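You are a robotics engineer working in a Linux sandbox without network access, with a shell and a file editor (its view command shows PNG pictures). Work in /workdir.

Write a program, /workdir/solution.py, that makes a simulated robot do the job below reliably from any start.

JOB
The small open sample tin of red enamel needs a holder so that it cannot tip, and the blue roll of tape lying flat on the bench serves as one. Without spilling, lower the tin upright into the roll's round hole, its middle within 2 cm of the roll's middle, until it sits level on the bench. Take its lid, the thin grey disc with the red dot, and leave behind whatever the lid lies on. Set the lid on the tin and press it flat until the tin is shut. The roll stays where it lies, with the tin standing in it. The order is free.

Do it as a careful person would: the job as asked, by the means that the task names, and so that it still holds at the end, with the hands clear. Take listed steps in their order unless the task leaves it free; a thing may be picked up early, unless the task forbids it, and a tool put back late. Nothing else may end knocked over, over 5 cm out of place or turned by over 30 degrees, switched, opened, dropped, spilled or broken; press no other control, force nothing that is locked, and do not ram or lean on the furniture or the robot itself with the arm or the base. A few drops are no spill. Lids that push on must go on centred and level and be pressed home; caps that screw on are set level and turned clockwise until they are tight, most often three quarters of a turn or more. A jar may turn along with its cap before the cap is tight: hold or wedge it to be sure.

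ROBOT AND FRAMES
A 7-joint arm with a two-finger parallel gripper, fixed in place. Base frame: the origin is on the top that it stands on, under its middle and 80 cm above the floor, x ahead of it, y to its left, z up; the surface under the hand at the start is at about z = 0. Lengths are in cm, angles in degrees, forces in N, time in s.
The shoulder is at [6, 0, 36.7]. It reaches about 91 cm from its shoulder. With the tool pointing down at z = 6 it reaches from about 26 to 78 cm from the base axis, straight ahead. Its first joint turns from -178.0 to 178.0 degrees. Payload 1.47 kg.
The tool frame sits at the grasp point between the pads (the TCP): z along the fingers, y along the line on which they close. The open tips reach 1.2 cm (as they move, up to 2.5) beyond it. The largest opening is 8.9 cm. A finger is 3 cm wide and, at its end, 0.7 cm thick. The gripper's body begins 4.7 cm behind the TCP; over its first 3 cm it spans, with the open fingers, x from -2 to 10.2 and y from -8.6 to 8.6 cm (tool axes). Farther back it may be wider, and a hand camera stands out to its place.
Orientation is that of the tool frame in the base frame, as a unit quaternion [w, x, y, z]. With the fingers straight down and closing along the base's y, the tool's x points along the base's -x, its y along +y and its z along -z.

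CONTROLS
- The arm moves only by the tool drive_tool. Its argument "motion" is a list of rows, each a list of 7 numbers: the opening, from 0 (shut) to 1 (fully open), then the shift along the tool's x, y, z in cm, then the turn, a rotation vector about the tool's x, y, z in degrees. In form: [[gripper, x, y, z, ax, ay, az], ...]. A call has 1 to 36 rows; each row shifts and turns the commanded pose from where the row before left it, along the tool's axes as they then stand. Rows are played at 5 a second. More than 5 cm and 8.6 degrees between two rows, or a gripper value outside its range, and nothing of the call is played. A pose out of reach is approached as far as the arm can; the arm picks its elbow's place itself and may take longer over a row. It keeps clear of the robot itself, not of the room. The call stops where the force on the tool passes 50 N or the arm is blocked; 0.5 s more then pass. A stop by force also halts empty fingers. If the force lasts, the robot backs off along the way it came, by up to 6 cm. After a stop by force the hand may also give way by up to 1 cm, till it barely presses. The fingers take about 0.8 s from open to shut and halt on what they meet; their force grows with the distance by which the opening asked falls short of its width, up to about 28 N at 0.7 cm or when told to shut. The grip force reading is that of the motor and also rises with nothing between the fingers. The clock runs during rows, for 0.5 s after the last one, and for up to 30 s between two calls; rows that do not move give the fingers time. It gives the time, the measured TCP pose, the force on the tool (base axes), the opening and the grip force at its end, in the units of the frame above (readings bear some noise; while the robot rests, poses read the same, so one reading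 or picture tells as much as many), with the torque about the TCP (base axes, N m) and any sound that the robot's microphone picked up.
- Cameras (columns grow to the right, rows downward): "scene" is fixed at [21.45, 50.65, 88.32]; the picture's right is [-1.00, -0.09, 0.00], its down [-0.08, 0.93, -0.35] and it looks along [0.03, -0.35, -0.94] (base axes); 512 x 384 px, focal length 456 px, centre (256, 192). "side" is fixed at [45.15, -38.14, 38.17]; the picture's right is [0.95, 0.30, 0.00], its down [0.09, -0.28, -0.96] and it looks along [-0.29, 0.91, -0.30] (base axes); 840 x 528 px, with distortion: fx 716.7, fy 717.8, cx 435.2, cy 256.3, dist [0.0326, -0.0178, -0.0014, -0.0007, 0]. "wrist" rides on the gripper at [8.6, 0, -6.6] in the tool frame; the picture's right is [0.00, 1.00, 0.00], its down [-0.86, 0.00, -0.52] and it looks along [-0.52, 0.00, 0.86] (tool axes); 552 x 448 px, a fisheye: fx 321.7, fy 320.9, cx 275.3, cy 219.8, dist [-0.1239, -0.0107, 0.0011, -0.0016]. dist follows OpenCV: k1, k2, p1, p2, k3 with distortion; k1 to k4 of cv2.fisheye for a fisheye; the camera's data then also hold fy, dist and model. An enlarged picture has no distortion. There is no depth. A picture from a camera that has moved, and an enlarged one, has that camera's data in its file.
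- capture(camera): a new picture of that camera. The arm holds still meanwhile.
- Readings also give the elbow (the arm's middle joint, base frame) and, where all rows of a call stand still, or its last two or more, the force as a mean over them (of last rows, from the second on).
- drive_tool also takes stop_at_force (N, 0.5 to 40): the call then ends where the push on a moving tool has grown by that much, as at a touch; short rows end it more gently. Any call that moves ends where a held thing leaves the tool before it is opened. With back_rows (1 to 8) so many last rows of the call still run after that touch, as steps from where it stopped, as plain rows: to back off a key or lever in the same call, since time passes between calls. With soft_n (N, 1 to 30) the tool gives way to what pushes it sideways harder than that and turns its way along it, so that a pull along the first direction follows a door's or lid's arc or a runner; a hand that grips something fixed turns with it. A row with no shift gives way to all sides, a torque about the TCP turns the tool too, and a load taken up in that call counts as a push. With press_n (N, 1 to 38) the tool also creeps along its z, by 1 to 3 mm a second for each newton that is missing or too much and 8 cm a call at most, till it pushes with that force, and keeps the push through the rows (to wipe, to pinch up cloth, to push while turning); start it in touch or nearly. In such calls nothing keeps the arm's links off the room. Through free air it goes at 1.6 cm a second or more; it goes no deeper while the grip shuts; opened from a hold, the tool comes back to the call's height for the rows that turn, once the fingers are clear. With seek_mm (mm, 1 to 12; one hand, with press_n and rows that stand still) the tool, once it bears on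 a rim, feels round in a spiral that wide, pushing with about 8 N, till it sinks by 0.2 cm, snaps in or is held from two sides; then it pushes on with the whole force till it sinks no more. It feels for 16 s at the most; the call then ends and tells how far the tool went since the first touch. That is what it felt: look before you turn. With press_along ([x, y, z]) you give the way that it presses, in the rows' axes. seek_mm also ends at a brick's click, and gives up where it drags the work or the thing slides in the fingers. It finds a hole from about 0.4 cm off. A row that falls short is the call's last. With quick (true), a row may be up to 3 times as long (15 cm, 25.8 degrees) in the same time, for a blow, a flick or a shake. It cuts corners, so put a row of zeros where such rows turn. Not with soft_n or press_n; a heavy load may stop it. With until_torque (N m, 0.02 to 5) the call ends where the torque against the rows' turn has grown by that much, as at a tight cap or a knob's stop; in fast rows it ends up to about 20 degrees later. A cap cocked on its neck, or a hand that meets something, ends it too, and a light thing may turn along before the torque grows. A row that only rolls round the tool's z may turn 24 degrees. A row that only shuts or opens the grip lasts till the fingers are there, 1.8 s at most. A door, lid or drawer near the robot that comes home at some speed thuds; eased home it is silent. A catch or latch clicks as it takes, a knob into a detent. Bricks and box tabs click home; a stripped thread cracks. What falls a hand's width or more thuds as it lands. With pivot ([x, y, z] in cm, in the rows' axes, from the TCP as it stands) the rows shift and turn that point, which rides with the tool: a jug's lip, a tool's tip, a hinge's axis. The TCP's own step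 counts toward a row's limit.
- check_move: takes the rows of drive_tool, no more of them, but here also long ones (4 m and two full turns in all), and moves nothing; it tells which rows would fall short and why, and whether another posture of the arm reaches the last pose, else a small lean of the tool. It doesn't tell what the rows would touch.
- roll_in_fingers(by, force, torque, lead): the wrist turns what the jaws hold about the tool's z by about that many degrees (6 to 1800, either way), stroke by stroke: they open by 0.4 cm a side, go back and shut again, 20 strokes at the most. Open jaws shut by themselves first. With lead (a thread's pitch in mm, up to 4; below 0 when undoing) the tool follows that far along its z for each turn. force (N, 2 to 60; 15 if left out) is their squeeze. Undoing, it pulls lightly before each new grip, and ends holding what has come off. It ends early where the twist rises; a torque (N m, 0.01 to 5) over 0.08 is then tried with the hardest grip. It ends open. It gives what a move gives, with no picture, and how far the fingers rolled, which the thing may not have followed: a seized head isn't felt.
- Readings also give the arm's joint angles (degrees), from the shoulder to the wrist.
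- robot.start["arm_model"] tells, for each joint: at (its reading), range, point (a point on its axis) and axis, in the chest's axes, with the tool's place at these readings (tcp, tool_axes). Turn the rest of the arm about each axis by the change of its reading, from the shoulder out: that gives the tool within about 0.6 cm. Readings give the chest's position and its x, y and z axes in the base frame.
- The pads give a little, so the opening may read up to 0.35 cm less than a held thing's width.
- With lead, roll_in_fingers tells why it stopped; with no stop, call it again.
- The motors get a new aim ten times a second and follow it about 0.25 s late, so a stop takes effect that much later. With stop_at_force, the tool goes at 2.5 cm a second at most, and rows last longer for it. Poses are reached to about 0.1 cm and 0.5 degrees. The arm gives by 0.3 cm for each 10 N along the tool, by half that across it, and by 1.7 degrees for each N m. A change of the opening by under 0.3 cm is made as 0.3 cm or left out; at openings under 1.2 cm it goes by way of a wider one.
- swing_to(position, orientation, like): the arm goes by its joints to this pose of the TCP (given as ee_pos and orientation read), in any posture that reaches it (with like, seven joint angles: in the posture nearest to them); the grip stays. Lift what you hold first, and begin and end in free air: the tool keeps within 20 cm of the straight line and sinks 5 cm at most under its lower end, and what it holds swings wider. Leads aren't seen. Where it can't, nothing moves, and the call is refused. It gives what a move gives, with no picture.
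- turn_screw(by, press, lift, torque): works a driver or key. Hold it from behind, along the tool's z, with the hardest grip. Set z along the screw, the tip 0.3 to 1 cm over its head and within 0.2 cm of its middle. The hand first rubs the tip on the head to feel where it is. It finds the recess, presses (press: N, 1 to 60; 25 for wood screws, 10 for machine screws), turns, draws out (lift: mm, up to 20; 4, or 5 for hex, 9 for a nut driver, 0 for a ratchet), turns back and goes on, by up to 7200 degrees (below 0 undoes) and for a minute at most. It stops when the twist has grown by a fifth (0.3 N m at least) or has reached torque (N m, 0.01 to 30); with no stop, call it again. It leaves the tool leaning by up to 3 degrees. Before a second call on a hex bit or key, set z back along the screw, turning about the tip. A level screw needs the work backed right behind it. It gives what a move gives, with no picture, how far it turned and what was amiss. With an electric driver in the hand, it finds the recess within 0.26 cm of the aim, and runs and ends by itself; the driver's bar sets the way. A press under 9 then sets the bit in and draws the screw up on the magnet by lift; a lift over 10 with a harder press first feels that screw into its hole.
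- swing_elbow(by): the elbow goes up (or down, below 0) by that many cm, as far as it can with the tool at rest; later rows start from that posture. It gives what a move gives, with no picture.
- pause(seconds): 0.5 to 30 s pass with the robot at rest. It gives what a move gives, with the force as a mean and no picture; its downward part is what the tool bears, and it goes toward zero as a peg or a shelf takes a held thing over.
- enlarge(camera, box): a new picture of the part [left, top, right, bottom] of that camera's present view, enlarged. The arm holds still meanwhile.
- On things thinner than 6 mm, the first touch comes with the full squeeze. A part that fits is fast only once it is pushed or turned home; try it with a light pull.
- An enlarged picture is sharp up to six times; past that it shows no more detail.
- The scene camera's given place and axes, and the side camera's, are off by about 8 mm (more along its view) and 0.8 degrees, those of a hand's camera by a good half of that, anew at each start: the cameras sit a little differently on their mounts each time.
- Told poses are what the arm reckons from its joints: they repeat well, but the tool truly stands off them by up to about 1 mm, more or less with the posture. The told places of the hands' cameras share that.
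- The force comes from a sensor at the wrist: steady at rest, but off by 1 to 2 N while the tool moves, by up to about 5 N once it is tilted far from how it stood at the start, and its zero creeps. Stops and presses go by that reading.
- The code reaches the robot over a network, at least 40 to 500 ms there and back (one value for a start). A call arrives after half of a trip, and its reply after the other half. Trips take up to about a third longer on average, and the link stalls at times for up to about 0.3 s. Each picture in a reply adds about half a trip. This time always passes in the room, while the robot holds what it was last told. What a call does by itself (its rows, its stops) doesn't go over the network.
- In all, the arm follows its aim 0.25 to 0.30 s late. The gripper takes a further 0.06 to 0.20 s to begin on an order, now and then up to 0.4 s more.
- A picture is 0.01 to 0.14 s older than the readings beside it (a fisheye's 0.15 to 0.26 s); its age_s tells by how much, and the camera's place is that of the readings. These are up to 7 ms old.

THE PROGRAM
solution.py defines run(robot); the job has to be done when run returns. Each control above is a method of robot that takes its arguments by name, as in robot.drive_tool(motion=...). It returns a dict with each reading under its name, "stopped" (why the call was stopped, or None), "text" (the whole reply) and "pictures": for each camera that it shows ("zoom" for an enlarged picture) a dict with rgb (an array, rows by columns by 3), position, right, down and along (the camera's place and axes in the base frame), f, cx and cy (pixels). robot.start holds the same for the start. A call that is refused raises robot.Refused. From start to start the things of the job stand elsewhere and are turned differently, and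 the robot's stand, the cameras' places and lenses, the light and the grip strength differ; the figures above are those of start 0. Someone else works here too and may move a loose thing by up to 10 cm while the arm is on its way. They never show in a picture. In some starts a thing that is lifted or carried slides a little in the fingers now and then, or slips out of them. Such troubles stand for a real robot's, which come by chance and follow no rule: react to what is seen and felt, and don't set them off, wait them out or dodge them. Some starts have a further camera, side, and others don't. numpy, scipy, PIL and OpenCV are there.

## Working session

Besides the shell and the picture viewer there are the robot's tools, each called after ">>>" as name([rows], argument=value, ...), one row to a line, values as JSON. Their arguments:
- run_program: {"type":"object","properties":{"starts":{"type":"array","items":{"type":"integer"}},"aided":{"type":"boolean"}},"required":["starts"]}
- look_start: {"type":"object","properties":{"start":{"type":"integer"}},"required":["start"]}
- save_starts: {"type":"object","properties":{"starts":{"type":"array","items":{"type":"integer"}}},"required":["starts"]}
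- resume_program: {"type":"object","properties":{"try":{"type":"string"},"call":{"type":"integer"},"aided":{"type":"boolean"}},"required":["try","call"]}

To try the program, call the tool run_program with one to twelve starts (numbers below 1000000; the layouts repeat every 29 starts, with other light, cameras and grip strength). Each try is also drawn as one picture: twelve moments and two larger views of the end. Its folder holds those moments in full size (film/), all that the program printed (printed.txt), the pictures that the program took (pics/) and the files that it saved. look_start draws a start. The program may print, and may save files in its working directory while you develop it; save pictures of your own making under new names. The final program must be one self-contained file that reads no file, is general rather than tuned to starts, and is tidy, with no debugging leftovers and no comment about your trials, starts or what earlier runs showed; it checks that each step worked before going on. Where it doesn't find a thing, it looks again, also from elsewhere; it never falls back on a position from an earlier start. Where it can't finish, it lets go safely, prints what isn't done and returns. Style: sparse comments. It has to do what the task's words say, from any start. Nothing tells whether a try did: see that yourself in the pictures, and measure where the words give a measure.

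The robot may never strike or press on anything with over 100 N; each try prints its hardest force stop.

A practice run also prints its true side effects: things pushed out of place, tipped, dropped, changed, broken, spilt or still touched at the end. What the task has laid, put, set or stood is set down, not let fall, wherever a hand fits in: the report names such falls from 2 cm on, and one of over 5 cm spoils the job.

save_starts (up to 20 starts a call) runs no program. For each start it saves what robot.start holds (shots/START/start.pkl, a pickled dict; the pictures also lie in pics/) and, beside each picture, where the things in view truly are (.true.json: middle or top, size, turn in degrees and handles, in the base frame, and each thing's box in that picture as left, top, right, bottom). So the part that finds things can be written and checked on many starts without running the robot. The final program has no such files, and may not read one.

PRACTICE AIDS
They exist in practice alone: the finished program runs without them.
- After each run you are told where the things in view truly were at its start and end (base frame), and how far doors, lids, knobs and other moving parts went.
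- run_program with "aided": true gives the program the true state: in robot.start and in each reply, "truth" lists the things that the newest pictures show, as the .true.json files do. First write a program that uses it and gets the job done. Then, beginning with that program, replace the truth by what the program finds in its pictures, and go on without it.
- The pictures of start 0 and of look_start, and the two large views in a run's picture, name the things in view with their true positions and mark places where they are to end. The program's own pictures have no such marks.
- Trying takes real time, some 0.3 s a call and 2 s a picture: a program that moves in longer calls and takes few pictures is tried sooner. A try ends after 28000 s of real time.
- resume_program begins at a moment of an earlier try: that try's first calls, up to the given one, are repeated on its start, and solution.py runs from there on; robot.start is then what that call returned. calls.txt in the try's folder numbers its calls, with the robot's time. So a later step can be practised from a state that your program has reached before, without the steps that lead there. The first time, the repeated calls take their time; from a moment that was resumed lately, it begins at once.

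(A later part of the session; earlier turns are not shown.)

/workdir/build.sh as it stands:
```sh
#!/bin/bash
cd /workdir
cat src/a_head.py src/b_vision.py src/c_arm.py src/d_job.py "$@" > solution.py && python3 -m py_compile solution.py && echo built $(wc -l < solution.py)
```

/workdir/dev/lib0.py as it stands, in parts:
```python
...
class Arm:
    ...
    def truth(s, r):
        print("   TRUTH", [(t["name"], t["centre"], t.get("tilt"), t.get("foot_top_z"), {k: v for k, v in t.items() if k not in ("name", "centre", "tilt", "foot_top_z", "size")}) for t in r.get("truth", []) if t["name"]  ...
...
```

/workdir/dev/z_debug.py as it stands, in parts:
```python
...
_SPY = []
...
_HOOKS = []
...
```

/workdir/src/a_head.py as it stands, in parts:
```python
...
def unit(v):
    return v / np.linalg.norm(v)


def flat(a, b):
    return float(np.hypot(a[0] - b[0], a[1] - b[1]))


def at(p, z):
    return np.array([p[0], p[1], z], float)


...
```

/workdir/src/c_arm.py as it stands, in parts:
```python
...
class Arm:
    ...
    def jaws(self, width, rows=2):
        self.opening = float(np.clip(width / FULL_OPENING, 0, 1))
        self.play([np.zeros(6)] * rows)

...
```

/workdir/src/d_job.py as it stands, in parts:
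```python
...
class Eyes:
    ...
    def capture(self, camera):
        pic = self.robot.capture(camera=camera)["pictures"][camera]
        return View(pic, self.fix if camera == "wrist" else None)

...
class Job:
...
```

```bash
cd /workdir && cat > dev/z_layout.py <<'EOF'


_TINS = [[38.7,17.7],[31.8,30.7],[67.7,12.6],[62.9,13.3],[42.6,25.3],[47.4,32.2],[69.1,12.7],[64.2,-24.0],[71.3,12.3],[44.2,4.9],[59.8,10.3],[51.7,19.6],[72.4,14.3],[50.6,27.4],[56.1,24.7],[63.4,19.9],[36.6,-32.9],[67.6,18.8],[43.8,21.0],[52.4,1.2],[49.2,1.2],[29.3,28.5],[59.4,-28.1],[63.7,15.3],[57.1,-18.6],[55.9,24.5],[46.2,3.3],[28.7,-35.1],[44.3,9.3]]
_L = [None]
def _layout(spy):
    t = [t for t in spy.start["truth"] if t["name"] == "small enamel tin"][0]["centre"]
    _L[0] = int(np.argmin([flat(t, p) for p in _TINS]))
_HOOKS.append(_layout)
def _true(name):
    return _SPY[0].truth.get(name)
EOF
cat > dev/inj_drop.py <<'EOF'


_D = {0: 8.6, 1: 7.8, 2: 7.0, 3: 6.4, 4: 5.9, 5: 5.3, 6: 4.0, 7: 7.4, 8: 2.0, 9: 1.1, 10: 0.7, 11: 0.4,
      12: 8.9, 13: 8.2, 14: 7.4, 15: 6.7, 16: 0.8, 17: 6.1, 18: 5.6, 19: 7.2, 20: 3.0, 21: 1.4, 22: 3.0, 23: 0.9, 24: 8.0, 25: 0.55, 26: 6.9, 27: 6.5, 28: 4.8}
_carry = Job.carry_tin
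_done = []
def _carry_drop(self, goal, heading):
    roll = self.known["roll"]
    if _done or flat(goal, roll) > 0.1:
        return _carry(self, goal, heading)
    _done.append(1)
    d = _D[_L[0]]
    _carry(self, roll + d * unit(at(self.arm.p - roll, 0)), heading)
    print("INJECT drop at", d)
    try:
        self.arm.jaws(7.6, 4)
    finally:
        _SPY[0].capture(camera="wrist"); _SPY[0].capture(camera="scene")
        print("   lies", _true("small enamel tin"), "roll", _true("masking tape"))
Job.carry_tin = _carry_drop
EOF
./build.sh dev/z_debug.py dev/z_layout.py dev/inj_drop.py
```

```text
built 977
```

>>> run_program(starts=[87,88,89,90,91,92,93,94,95,96,97,98], aided=true)

```text
start 87: the program ran to its end; ended at 221 s after 124 calls; force stops 0; side effects: none; picture: runs/013_start87/film.png
truly, at the start (base frame, cm): small enamel tin middle [38.7, 17.7, 3.6], turned 118.0 degrees; paint bench middle [28.3, -14.1, -40.0], turned 135.0 degrees; spray cup middle [34.5, -12.3, 6.0], turned 135.0 degrees; water bottle cap middle [47.6, -22.2, 0.6], turned 135.0 degrees; paint can key middle [45.0, -35.7, 0.3], turned 174.0 degrees
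truly, at the end (base frame, cm): small enamel tin middle [42.6, 35.9, 3.6], turned 123.0 degrees; paint bench middle [28.3, -14.1, -40.0], turned 135.0 degrees; lid middle [42.6, 35.9, 7.3], turned 98.0 degrees; masking tape middle [42.6, 35.9, 1.3], turned 135.0 degrees; dial middle [22.6, 48.1, 4.8], turned to 0.0 degrees (shut 0.0, open 355.0); kitchen timer middle [22.6, 48.1, 1.7], turned 135.0 degrees
truly, parts that move: dial turns from 0 (shut) to 355 (open) degrees: 0 at the start, 0 to 0 on the way, 0 at the end
INJECT drop at 8.6
   lies ([40.1, 26.9, 4.7], 25) roll ([42.6, 35.9, 1.3], 0)
Beginning the step again: the tin slipped out of the fingers.
Done: the tin is shut and stands in the roll.

start 88: the program ran to its end; ended at 706 s after 539 calls; force stops 0; side effects: none; picture: runs/013_start88/film.png
truly, at the start (base frame, cm): small enamel tin middle [31.8, 30.7, 3.6], turned 33.0 degrees; paint bench middle [28.3, -14.1, -40.0], turned 135.0 degrees; lid middle [22.6, 48.1, 6.4], turned 135.0 degrees; dial middle [22.6, 48.1, 4.8], turned to 0.0 degrees (shut 0.0, open 355.0); kitchen timer middle [22.6, 48.1, 1.7], turned 135.0 degrees; bare batten middle [-18.1, 38.5, 0.9], turned -137.0 degrees; pencilled batten middle [-23.8, 45.5, 0.9], turned -133.0 degrees
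truly, at the end (base frame, cm): small enamel tin middle [51.3, 34.3, 3.6], turned 4.0 degrees; paint bench middle [28.3, -14.1, -40.0], turned 135.0 degrees; lid middle [51.3, 34.3, 7.3], turned 82.0 degrees; masking tape middle [51.2, 34.3, 1.3], turned 133.0 degrees; dial middle [22.6, 48.1, 4.8], turned to 0.0 degrees (shut 0.0, open 355.0); kitchen timer middle [22.6, 48.1, 1.7], turned 135.0 degrees
truly, parts that move: dial turns from 0 (shut) to 355 (open) degrees: 0 at the start, 0 to 0 on the way, 0 at the end
INJECT drop at 7.8
   lies ([42.5, 31.6, 4.8], 29) roll ([50.9, 34.1, 1.3], 0)
Beginning the step again: the tin slipped out of the fingers.
Beginning the step again: the tin is not seen in the fingers.
Beginning the step again: the tin is not seen in the fingers.
Beginning the step again: the tin is not seen in the fingers.
Beginning the step again: the tin is not seen in the fingers.
Beginning the step again: the tin is not seen in the fingers.
Beginning the step again: the tin is not seen in the fingers.
Beginning the step again: the tin is not seen in the fingers.
Beginning the step again: the tin is not seen in the fingers.
Beginning the step again: the tin is not seen in the fingers.
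Beginning the step again: the tin is not seen in the fingers.
Beginning the step again: the tin is not seen in the fingers.
Beginning the step again: the tin is not seen in the fingers.
Beginning the step again: the tin is not seen in the fingers.
Beginning the step again: the tin is not seen in the fingers.
Beginning the step again: the tin is not seen in the fingers.
Beginning the step again: the tin is not seen in the fingers.
Beginning the step again: the tin is not seen in the fingers.
Beginning the step again: the tin is not seen in the fingers.
Beginning the step again: the tin is not seen in the fingers.
Giving up: too many attempts failed.
Done: the tin is shut and stands in the roll.

start 89: the program ran to its end; ended at 284 s after 153 calls; force stops 0; side effects: tester tin tipped; spilled 148 ml or g; something was spilt; picture: runs/013_start89/film.png
truly, at the start (base frame, cm): small enamel tin middle [67.7, 12.6, 3.6], turned 42.0 degrees; paint bench middle [28.3, -14.1, -40.0], turned 135.0 degrees; masking tape middle [37.2, 24.7, 1.3], turned 135.0 degrees; lid middle [22.6, 48.1, 6.4], turned 135.0 degrees; dial middle [22.6, 48.1, 4.8], turned to 0.0 degrees (shut 0.0, open 355.0); kitchen timer middle [22.6, 48.1, 1.7], turned 135.0 degrees
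truly, at the end (base frame, cm): small enamel tin middle [47.9, 18.9, 3.6], turned 67.0 degrees; paint bench middle [28.3, -14.1, -40.0], turned 135.0 degrees; bare batten middle [-10.5, 46.0, 0.9], turned -137.0 degrees; pencilled batten middle [-16.2, 53.1, 0.9], turned -133.0 degrees; dial middle [22.6, 48.1, 4.8], turned to 0.0 degrees (shut 0.0, open 355.0); kitchen timer middle [22.6, 48.1, 1.7], turned 135.0 degrees; paint brush middle [-23.3, 58.8, 0.8], turned -132.0 degrees; sanding block middle [-21.8, 70.1, 1.5], turned -139.0 degrees
truly, parts that move: dial turns from 0 (shut) to 355 (open) degrees: 0 at the start, 0 to 0 on the way, 0 at the end
   # 29 move<hold_at<aim_at_tin<seat_lid 58.8 stopped in row 12: the held thing left the tool; the commanded pose is {'heard': 'thud'}
Beginning the step again: the lid slipped out of the fingers.
INJECT drop at 7.0
   lies ([43.9, 22.3, 5.9], 7) roll ([37.2, 24.7, 1.3], 0)
Beginning the step again: the tin slipped out of the fingers.
Giving up: the lid was not found.
Not done: the tin was not seen standing in the roll.

start 90: the program ran to its end; ended at 653 s after 504 calls; force stops 0; side effects: none; picture: runs/013_start90/film.png
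truly, at the start (base frame, cm): small enamel tin middle [62.9, 13.3, 3.6], turned -143.0 degrees; paint bench middle [28.3, -14.1, -40.0], turned 135.0 degrees; masking tape middle [43.5, 22.4, 1.3], turned 135.0 degrees; spray cup middle [34.5, -12.3, 6.0], turned 135.0 degrees
truly, at the end (base frame, cm): small enamel tin middle [62.9, 13.3, 3.6], turned -143.0 degrees; paint bench middle [28.3, -14.1, -40.0], turned 135.0 degrees; masking tape middle [43.5, 22.4, 1.3], turned 135.0 degrees; lid middle [22.6, 48.1, 6.4], turned 135.0 degrees; spray cup middle [34.5, -12.3, 6.0], turned 135.0 degrees; dial middle [22.6, 48.1, 4.8], turned to 0.0 degrees (shut 0.0, open 355.0); kitchen timer middle [22.6, 48.1, 1.7], turned 135.0 degrees
truly, parts that move: dial turns from 0 (shut) to 355 (open) degrees: 0 at the start, 0 to 0 on the way, 0 at the end
Beginning the step again: the tin was not seen from all sides.
Beginning the step again: the roll could not be measured.
Beginning the step again: the tin was not seen from all sides.
Beginning the step again: the tin was not seen from all sides.
Beginning the step again: the roll could not be measured.
Beginning the step again: the roll could not be measured.
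Beginning the step again: the tin could not be measured.
Beginning the step again: the roll could not be measured.
Beginning the step again: the tin was not seen from all sides.
Beginning the step again: the roll could not be measured.
Beginning the step again: the tin could not be measured.
Beginning the step again: the roll could not be measured.
Beginning the step again: the tin was not seen from all sides.
Beginning the step again: the roll could not be measured.
Beginning the step again: the tin was not seen from all sides.
Beginning the step again: the tin was not seen from all sides.
Beginning the step again: the roll could not be measured.
Beginning the step again: the roll could not be measured.
Beginning the step again: the tin was not seen from all sides.
Beginning the step again: the tin could not be measured.
Beginning the step again: the tin could not be measured.
Beginning the step again: the tin could not be measured.
Beginning the step again: the roll could not be measured.
Beginning the step again: the roll could not be measured.
Giving up: too many attempts failed.
Not done: the lid was not heard to snap shut.
Not done: the tin was not seen standing in the roll.

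start 91: the program ran to its end; ended at 771 s after 538 calls; force stops 0; side effects: tape was pushed out of place; picture: runs/013_start91/film.png
truly, at the start (base frame, cm): small enamel tin middle [42.6, 25.3, 3.6], turned -96.0 degrees; paint bench middle [28.3, -14.1, -40.0], turned 135.0 degrees; masking tape middle [25.9, 32.3, 1.3], turned 135.0 degrees; lid middle [22.6, 48.1, 6.4], turned 135.0 degrees; dial middle [22.6, 48.1, 4.8], turned to 0.0 degrees (shut 0.0, open 355.0); spray cup middle [34.5, -12.3, 6.0], turned 135.0 degrees
truly, at the end (base frame, cm): small enamel tin middle [19.4, 40.1, 3.6], turned -88.0 degrees; paint bench middle [28.3, -14.1, -40.0], turned 135.0 degrees; lid middle [19.4, 40.1, 7.3], turned 107.0 degrees; masking tape middle [19.5, 40.1, 1.3], turned 32.0 degrees; dial middle [22.8, 48.3, 4.8], turned to 0.0 degrees (shut 0.0, open 355.0); kitchen timer middle [22.8, 48.3, 1.7], turned 138.0 degrees; bare batten middle [-10.2, 46.4, 0.9], turned -137.0 degrees; pencilled batten middle [-15.8, 53.5, 0.9], turned -133.0 degrees
truly, parts that move: dial turns from 0 (shut) to 355 (open) degrees: 0 at the start, 0 to 0 on the way, 0 at the end
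INJECT drop at 5.9
   lies ([30.8, 30.5, 5.4], 20) roll ([23.6, 34.1, 1.3], 0)
Beginning the step again: the tin slipped out of the fingers.
Beginning the step again: the tin is not seen in the fingers.
Beginning the step again: the tin is not seen in the fingers.
Beginning the step again: the tin is not seen in the fingers.
Beginning the step again: the tin is not seen in the fingers.
Beginning the step again: the tin is not seen in the fingers.
Beginning the step again: the tin is not seen in the fingers.
Beginning the step again: the tin is not seen in the fingers.
Beginning the step again: the tin is not seen in the fingers.
Beginning the step again: the tin is not seen in the fingers.
Beginning the step again: the tin is not seen in the fingers.
Beginning the step again: the tin is not seen in the fingers.
Beginning the step again: the tin is not seen in the fingers.
Beginning the step again: the tin is not seen in the fingers.
Beginning the step again: the tin is not seen in the fingers.
Beginning the step again: the tin is not seen in the fingers.
Beginning the step again: the tin is not seen in the fingers.
Beginning the step again: the tin is not seen in the fingers.
Beginning the step again: the tin is not seen in the fingers.
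Beginning the step again: the tin is not seen in the fingers.
Giving up: too many attempts failed.
Done: the tin is shut and stands in the roll.

start 92: the program ran to its end; ended at 184 s after 119 calls; force stops 0; side effects: none; picture: runs/013_start92/film.png
truly, at the start (base frame, cm): small enamel tin middle [47.4, 32.2, 3.6], turned 166.0 degrees; paint bench middle [28.3, -21.2, -40.0], turned 135.0 degrees; masking tape middle [31.9, 24.3, 1.3], turned 135.0 degrees; spray cup middle [34.5, -19.4, 6.0], turned 135.0 degrees
truly, at the end (base frame, cm): small enamel tin middle [31.8, 24.1, 3.6], turned 167.0 degrees; paint bench middle [28.3, -21.2, -40.0], turned 135.0 degrees; lid middle [31.8, 24.1, 7.3], turned 101.0 degrees; masking tape middle [31.9, 24.2, 1.3], turned 135.0 degrees; dial middle [22.6, 41.0, 4.8], turned to 0.0 degrees (shut 0.0, open 355.0); kitchen timer middle [22.6, 41.0, 1.7], turned 135.0 degrees; spray cup middle [34.5, -19.4, 6.0], turned 135.0 degrees
truly, parts that move: dial turns from 0 (shut) to 355 (open) degrees: 0 at the start, 0 to 0 on the way, 0 at the end
INJECT drop at 5.3
   lies ([36.4, 26.7, 6.1], 0) roll ([31.9, 24.3, 1.3], 0)
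Beginning the step again: the tin slipped out of the fingers.
Done: the tin is shut and stands in the roll.

start 93: the program ran to its end; ended at 169 s after 118 calls; force stops 0; side effects: none; picture: runs/013_start93/film.png
truly, at the start (base frame, cm): small enamel tin middle [69.1, 12.7, 3.6], turned 30.0 degrees; paint bench middle [28.3, -14.1, -40.0], turned 135.0 degrees; spray cup middle [34.5, -12.3, 6.0], turned 135.0 degrees; water bottle cap middle [47.6, -22.2, 0.6], turned 135.0 degrees
truly, at the end (base frame, cm): small enamel tin middle [31.6, 40.5, 3.6], turned 81.0 degrees; paint bench middle [28.3, -14.1, -40.0], turned 135.0 degrees; lid middle [31.6, 40.5, 7.3], turned 124.0 degrees; masking tape middle [31.6, 40.5, 1.3], turned 135.0 degrees; dial middle [22.6, 48.1, 4.8], turned to 0.0 degrees (shut 0.0, open 355.0); kitchen timer middle [22.6, 48.1, 1.7], turned 135.0 degrees; bare batten middle [-9.1, 47.4, 0.9], turned -137.0 degrees
truly, parts that move: dial turns from 0 (shut) to 355 (open) degrees: 0 at the start, 0 to 0 on the way, 0 at the end
INJECT drop at 4.0
   lies ([35.0, 38.1, 6.1], 0) roll ([31.6, 40.5, 1.3], 0)
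Beginning the step again: the tin slipped out of the fingers.
Done: the tin is shut and stands in the roll.

start 94: the program ran to its end; ended at 279 s after 147 calls; force stops 0; side effects: none; picture: runs/013_start94/film.png
truly, at the start (base frame, cm): small enamel tin middle [64.2, -24.0, 3.6], turned -101.0 degrees; paint bench middle [35.0, 15.0, -40.0], turned 0.0 degrees
truly, at the end (base frame, cm): small enamel tin middle [84.2, -11.4, 3.6], turned -83.0 degrees; paint bench middle [35.0, 15.0, -40.0], turned 0.0 degrees; lid middle [84.2, -11.4, 7.4], turned 7.0 degrees; masking tape middle [84.2, -11.3, 1.3], turned -3.0 degrees; dial middle [83.0, -25.0, 4.8], turned to 0.0 degrees (shut 0.0, open 355.0); kitchen timer middle [83.0, -25.0, 1.7], turned 0.0 degrees; bare batten middle [105.0, 1.3, 0.9], turned 88.0 degrees; pencilled batten middle [114.0, 0.3, 0.9], turned 92.0 degrees
truly, parts that move: dial turns from 0 (shut) to 355 (open) degrees: 0 at the start, 0 to 0 on the way, 0 at the end
Beginning the step again: the tin has slid to the fingertips.
INJECT drop at 7.4
   lies ([75.2, -17.7, 3.6], 0) roll ([84.2, -11.3, 1.3], 0)
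Beginning the step again: the tin slipped out of the fingers.
Done: the tin is shut and stands in the roll.

start 95: the program ran to its end; ended at 229 s after 120 calls; force stops 0; side effects: none; picture: runs/013_start95/film.png
truly, at the start (base frame, cm): small enamel tin middle [71.3, 12.3, 3.6], turned -158.0 degrees; paint bench middle [28.3, -14.1, -40.0], turned 135.0 degrees; spray cup middle [34.5, -12.3, 6.0], turned 135.0 degrees; water bottle cap middle [47.6, -22.2, 0.6], turned 135.0 degrees; masking tape middle [44.0, 24.9, 1.3], turned 135.0 degrees
truly, at the end (base frame, cm): small enamel tin middle [43.9, 24.8, 3.6], turned -134.0 degrees; paint bench middle [28.3, -14.1, -40.0], turned 135.0 degrees; lid middle [43.9, 24.8, 7.3], turned 98.0 degrees; masking tape middle [44.0, 24.9, 1.3], turned 135.0 degrees; dial middle [22.6, 48.1, 4.8], turned to 0.0 degrees (shut 0.0, open 355.0); kitchen timer middle [22.6, 48.1, 1.7], turned 135.0 degrees; spray cup middle [34.5, -12.3, 6.0], turned 135.0 degrees
truly, parts that move: dial turns from 0 (shut) to 355 (open) degrees: 0 at the start, 0 to 0 on the way, 0 at the end
INJECT drop at 2.0
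   lies ([45.8, 24.1, 6.1], 0) roll ([44.0, 24.9, 1.3], 0)
Beginning the step again: the tin slipped out of the fingers.
Done: the tin is shut and stands in the roll.

start 96: the program ran to its end; ended at 950 s after 735 calls; force stops 0; side effects: tester tin tipped; picture: runs/013_start96/film.png
truly, at the start (base frame, cm): small enamel tin middle [44.2, 4.9, 3.6], turned -41.0 degrees; paint bench middle [24.7, -17.7, -40.0], turned 135.0 degrees; spray cup middle [30.9, -15.9, 6.0], turned 135.0 degrees; water bottle cap middle [44.1, -25.7, 0.6], turned 135.0 degrees
truly, at the end (base frame, cm): small enamel tin middle [23.2, 56.0, 5.0], turned 24.0 degrees; paint bench middle [24.7, -17.7, -40.0], turned 135.0 degrees; lid middle [21.7, 58.6, 7.3], turned 136.0 degrees; masking tape middle [23.8, 54.9, 1.3], turned 135.0 degrees; dial middle [19.1, 44.5, 4.8], turned to 0.0 degrees (shut 0.0, open 355.0); kitchen timer middle [19.1, 44.5, 1.7], turned 135.0 degrees; bare batten middle [-12.7, 43.8, 0.9], turned -137.0 degrees; pencilled batten middle [-18.4, 50.9, 0.9], turned -133.0 degrees
truly, parts that move: dial turns from 0 (shut) to 355 (open) degrees: 0 at the start, 0 to 0 on the way, 0 at the end
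row 7 (row 7: the arm is stretched; short by 0.4 cm and 3.0 degrees)'}
   # 541 move<move<take_tin 710.7  {'out of reach, approached as far as the arm can': 'row 3 (row 3: the arm is stretched; short by 1.1 cm and 5.0 degrees)'}
Beginning the step again: a move fell short.
   # 571 move<take_tin 748.1  {'out of reach, approached as far as the arm can': 'row 7 (row 7: the arm is stretched; short by 0.3 cm and 3.0 degrees)'}
   # 573 move<move<take_tin 750.9  {'out of reach, approached as far as the arm can': 'row 3 (row 3: the arm is stretched; short by 1.1 cm and 5.0 degrees)'}
Beginning the step again: a move fell short.
   # 603 move<take_tin 787.5  {'out of reach, approached as far as the arm can': 'row 7 (row 7: the arm is stretched; short by 0.4 cm and 3.0 degrees)'}
   # 605 move<move<take_tin 790.5  {'out of reach, approached as far as the arm can': 'row 3 (row 3: the arm is stretched; short by 1.2 cm and 5.0 degrees)'}
Beginning the step again: a move fell short.
   # 635 move<take_tin 827.1  {'out of reach, approached as far as the arm can': 'row 7 (row 7: the arm is stretched; short by 0.3 cm and 3.0 degrees)'}
   # 637 move<move<take_tin 829.8  {'out of reach, approached as far as the arm can': 'row 3 (row 3: the arm is stretched; short by 1.0 cm and 4.0 degrees)'}
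Beginning the step again: a move fell short.
   # 667 move<take_tin 866.7  {'out of reach, approached as far as the arm can': 'row 7 (row 7: the arm is stretched; short by 0.3 cm and 3.0 degrees)'}
   # 669 move<move<take_tin 869.5  {'out of reach, approached as far as the arm can': 'row 3 (row 3: the arm is stretched; short by 1.1 cm and 5.0 degrees)'}
Beginning the step again: a move fell short.
   # 699 move<take_tin 906.4  {'out of reach, approached as far as the arm can': 'row 7 (row 7: the arm is stretched; short by 0.4 cm and 3.0 degrees)'}
   # 701 move<move<take_tin 909.1  {'out of reach, approached as far as the arm can': 'row 3 (row 3: the arm is stretched; short by 0.9 cm and 4.0 degrees)'}
Beginning the step again: a move fell short.
   # 731 move<take_tin 943.7  {'out of reach, approached as far as the arm can': 'row 7 (row 7: the arm is stretched; short by 0.2 cm and 4.0 degrees)'}
   # 733 move<move<take_tin 946.4  {'out of reach, approached as far as the arm can': 'row 3 (row 3: the arm is stretched; short by 1.1 cm and 5.0 degrees)'}
Beginning the step again: a move fell short.
Giving up: too many attempts failed.
Not done: the tin was not seen standing in the roll.

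start 97: the program ran to its end; ended at 706 s after 492 calls; force stops 0; side effects: none; picture: runs/013_start97/film.png
truly, at the start (base frame, cm): small enamel tin middle [59.8, 10.3, 3.6], turned 77.0 degrees; paint bench middle [31.8, -17.7, -40.0], turned 135.0 degrees; lid middle [26.2, 44.5, 6.4], turned 135.0 degrees; dial middle [26.2, 44.5, 4.8], turned to 0.0 degrees (shut 0.0, open 355.0); masking tape middle [41.8, 17.2, 1.3], turned 135.0 degrees; kitchen timer middle [26.2, 44.5, 1.7], turned 135.0 degrees
truly, at the end (base frame, cm): small enamel tin middle [42.2, 17.3, 4.7], turned 87.0 degrees; paint bench middle [31.8, -17.7, -40.0], turned 135.0 degrees; lid middle [40.9, 18.1, 8.1], turned 91.0 degrees; masking tape middle [42.9, 16.8, 1.3], turned 135.0 degrees; dial middle [26.2, 44.5, 4.8], turned to 0.0 degrees (shut 0.0, open 355.0); kitchen timer middle [26.2, 44.5, 1.7], turned 135.0 degrees; spray cup middle [38.0, -15.9, 6.0], turned 135.0 degrees
truly, parts that move: dial turns from 0 (shut) to 355 (open) degrees: 0 at the start, 0 to 0 on the way, 0 at the end
INJECT drop at 0.7
   lies ([42.2, 16.2, 5.8], 17) roll ([42.2, 16.2, 1.3], 0)
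Beginning the step again: the tin slipped out of the fingers.
Beginning the step again: the tin is not seen in the fingers.
Beginning the step again: the tin is not seen in the fingers.
Beginning the step again: the tin is not seen in the fingers.
Beginning the step again: the tin is not seen in the fingers.
Beginning the step again: the tin is not seen in the fingers.
Beginning the step again: the tin is not seen in the fingers.
Beginning the step again: the tin is not seen in the fingers.
Beginning the step again: the tin is not seen in the fingers.
Beginning the step again: the tin is not seen in the fingers.
Beginning the step again: the tin is not seen in the fingers.
Beginning the step again: the tin is not seen in the fingers.
Beginning the step again: the tin is not seen in the fingers.
Beginning the step again: the tin is not seen in the fingers.
Beginning the step again: the tin is not seen in the fingers.
Beginning the step again: the tin is not seen in the fingers.
Beginning the step again: the tin is not seen in the fingers.
Beginning the step again: the tin is not seen in the fingers.
Beginning the step again: the tin is not seen in the fingers.
Beginning the step again: the tin is not seen in the fingers.
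Beginning the step again: the tin is not seen in the fingers.
Beginning the step again: the tin is not seen in the fingers.
Giving up: too many attempts failed.
Not done: the tin was not seen standing in the roll.

start 98: the program ran to its end; ended at 775 s after 487 calls; force stops 0; side effects: none; picture: runs/013_start98/film.png
truly, at the start (base frame, cm): small enamel tin middle [51.7, 19.6, 3.6], turned 61.0 degrees; paint bench middle [28.3, -14.1, -40.0], turned 135.0 degrees; spray cup middle [34.5, -12.3, 6.0], turned 135.0 degrees; water bottle cap middle [47.6, -22.2, 0.6], turned 135.0 degrees; masking tape middle [38.1, 33.2, 1.3], turned 135.0 degrees
truly, at the end (base frame, cm): small enamel tin middle [38.6, 34.2, 4.6], turned 83.0 degrees; paint bench middle [28.3, -14.1, -40.0], turned 135.0 degrees; lid middle [37.9, 35.4, 8.1], turned 111.0 degrees; masking tape middle [39.0, 33.4, 1.3], turned 135.0 degrees; dial middle [22.6, 48.1, 4.8], turned to 0.0 degrees (shut 0.0, open 355.0); kitchen timer middle [22.6, 48.1, 1.7], turned 135.0 degrees
truly, parts that move: dial turns from 0 (shut) to 355 (open) degrees: 0 at the start, 0 to 0 on the way, 0 at the end
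INJECT drop at 0.4
   lies ([38.3, 32.9, 5.9], 3) roll ([38.1, 33.1, 1.3], 0)
Beginning the step again: the tin slipped out of the fingers.
Beginning the step again: the tin is not seen in the fingers.
Beginning the step again: the tin is not seen in the fingers.
Beginning the step again: the tin is not seen in the fingers.
Beginning the step again: the tin is not seen in the fingers.
Beginning the step again: the tin is not seen in the fingers.
Beginning the step again: the tin is not seen in the fingers.
Beginning the step again: the tin is not seen in the fingers.
Beginning the step again: the tin is not seen in the fingers.
Beginning the step again: the tin is not seen in the fingers.
Beginning the step again: the tin is not seen in the fingers.
Beginning the step again: the tin is not seen in the fingers.
Beginning the step again: the tin is not seen in the fingers.
Beginning the step again: the tin is not seen in the fingers.
Beginning the step again: the tin is not seen in the fingers.
Beginning the step again: the tin is not seen in the fingers.
Beginning the step again: the tin is not seen in the fingers.
Beginning the step again: the tin is not seen in the fingers.
Beginning the step again: the tin is not seen in the fingers.
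Beginning the step again: the tin is not seen in the fingers.
Beginning the step again: the tin is not seen in the fingers.
Beginning the step again: the tin is not seen in the fingers.
Giving up: too many attempts failed.
Not done: the tin was not seen standing in the roll.
```

```bash
cd /workdir && head -40 runs/013_start90/trace.txt | cut -c1-170; ls runs/013_start90/pics | head -30
```

```text
1 swing<unfold 4.0 [47.35, 7.26, 33.98] F [0.1, -0.1, -0.1] w 8.89 0.0   | [0.01, 0.01, 0.0] [10.4, -10.0, -0.3, 125.6, -0.2, 64.3, 0.1]
      TRUE small enamel tin ([62.9, 13.3, 3.6], 0)
      TRUE masking tape ([43.5, 22.4, 1.3], 0)
2 move<travel<study<calibrate 6.8 [57.85, 11.17, 20.04] F [0.0, 0.0, -0.1] w 8.89 0.0   | [-0.01, 0.0, 0.01] [11.3, 20.3, 0.9, 112.6, -0.4, 47.1, 0.4]
3 move<travel<study<calibrate 8.1 [57.84, 11.13, 17.75] F [-0.1, 0.1, -0.1] w 8.89 0.1   | [-0.03, 0.01, 0.01] [11.3, 22.6, 0.9, 113.6, -0.5, 43.9, 0.4]
4 capture<follow<study<calibrate capture {'camera': 'wrist'}
   >> follow tin True 
5 enlarge<measure<study<calibrate enlarge {'camera': 'wrist', 'box': [168, 30, 322, 184]}
   >> measure tin None 
6 move<travel<study<calibrate 9.7 [58.8, 12.98, 17.72] F [-0.1, 0.0, -0.2] w 8.89 0.0   | [-0.01, -0.01, 0.01] [12.4, 24.8, 1.6, 110.1, -0.9, 45.1, 0.6]
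7 capture<follow<study<calibrate capture {'camera': 'wrist'}
   >> follow tin True 
8 enlarge<measure<study<calibrate enlarge {'camera': 'wrist', 'box': [201, 54, 353, 206]}
   >> measure tin None 
9 move<travel<study<calibrate 12.6 [58.66, 12.68, 17.76] F [0.0, 0.1, -0.1] w 8.89 0.1   | [-0.03, 0.01, 0.0] [7.4, 24.5, 6.7, 110.8, -4.0, 44.9, -27.4]
10 capture<follow<study<calibrate capture {'camera': 'wrist'}
   >> follow tin True 
11 enlarge<measure<study<calibrate enlarge {'camera': 'wrist', 'box': [235, 64, 383, 212]}
   >> measure tin C([62.72 13.55  6.75] n[0. 0.] 73) 
12 move<calibrate 17.8 [62.06, 15.45, 15.05] F [-0.1, 0.1, -0.4] w 8.89 0.0   | [-0.01, -0.02, 0.0] [26.9, 34.6, -13.2, 100.2, 10.5, 46.4, 79.8]
13 enlarge<calibrate enlarge {'camera': 'wrist', 'box': [171, 67, 375, 271]}
14 move<calibrate 22.0 [60.71, 13.09, 15.02] F [0.0, 0.0, -0.2] w 8.89 0.0   | [0.0, 0.0, 0.0] [11.3, 30.7, 2.4, 105.9, -2.1, 43.4, 1.4]
15 enlarge<calibrate enlarge {'camera': 'wrist', 'box': [170, 67, 374, 271]}
16 move<calibrate 26.2 [62.98, 11.57, 15.0] F [0.2, 0.1, -0.2] w 8.89 0.0   | [-0.02, 0.03, 0.01] [-4.4, 35.3, 18.3, 100.5, -14.6, 46.5, -77.7]
17 enlarge<calibrate enlarge {'camera': 'wrist', 'box': [171, 67, 376, 272]}
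18 move<calibrate 30.5 [65.65, 14.25, 26.05] F [0.0, 0.0, -0.3] w 8.89 0.0   | [-0.01, 0.0, 0.01] [9.8, 31.2, 4.7, 85.4, -2.4, 63.6, 1.1]
19 enlarge<calibrate enlarge {'camera': 'wrist', 'box': [214, 117, 335, 238]}
20 jaws<let_go<let_go_safely 32.3 [65.65, 14.25, 26.04] F [-0.1, 0.0, -0.3] w 8.01 0.0   | [-0.01, 0.0, 0.02] [9.8, 31.2, 4.7, 85.4, -2.4, 63.6, 1.1]
21 jaws<let_go<let_go_safely 33.6 [65.64, 14.25, 26.04] F [0.0, 0.0, -0.3] w 8.89 0.0   | [-0.01, 0.0, 0.01] [9.8, 31.2, 4.7, 85.4, -2.4, 63.6, 1.1]
22 move<travel<study<calibrate 36.9 [39.39, 18.96, 20.07] F [0.3, -0.2, -0.3] w 8.89 0.0   | [0.03, 0.05, 0.01] [16.4, -4.2, 13.2, 144.7, 1.4, 39.6, -1.1]
      TRUE lid ([22.6, 48.1, 6.4], 0)
      TRUE kitchen timer ([22.6, 48.1, 1.7], 0)
23 move<travel<study<calibrate 38.1 [39.36, 19.03, 17.06] F [-0.1, 0.0, -0.2] w 8.89 0.1   | [-0.01, 0.0, 0.01] [16.3, 0.4, 13.4, 145.9, -0.3, 33.9, 0.3]
24 capture<follow<study<calibrate capture {'camera': 'wrist'}
   >> follow roll True 
25 enlarge<measure<study<calibrate enlarge {'camera': 'wrist', 'box': [170, 18, 333, 181]}
   >> measure roll None 
26 move<travel<study<calibrate 39.7 [39.61, 20.83, 17.07] F [0.1, 0.0, 0.1] w 8.89 0.0   | [0.0, 0.01, 0.01] [17.3, 2.3, 14.4, 143.7, -1.0, 34.3, 0.6]
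27 capture<follow<study<calibrate capture {'camera': 'wrist'}
   >> follow roll True 
000_scene.json
000_scene.png
000_side.json
000_side.png
000_wrist.json
000_wrist.png
005_wrist.json
005_wrist.png
006_zoom.json
006_zoom.png
008_wrist.json
008_wrist.png
009_zoom.json
009_zoom.png
012_wrist.json
012_wrist.png
013_zoom.json
013_zoom.png
016_zoom.json
016_zoom.png
018_zoom.json
018_zoom.png
021_zoom.json
021_zoom.png
023_zoom.json
023_zoom.png
030_wrist.json
030_wrist.png
031_zoom.json
031_zoom.png
```

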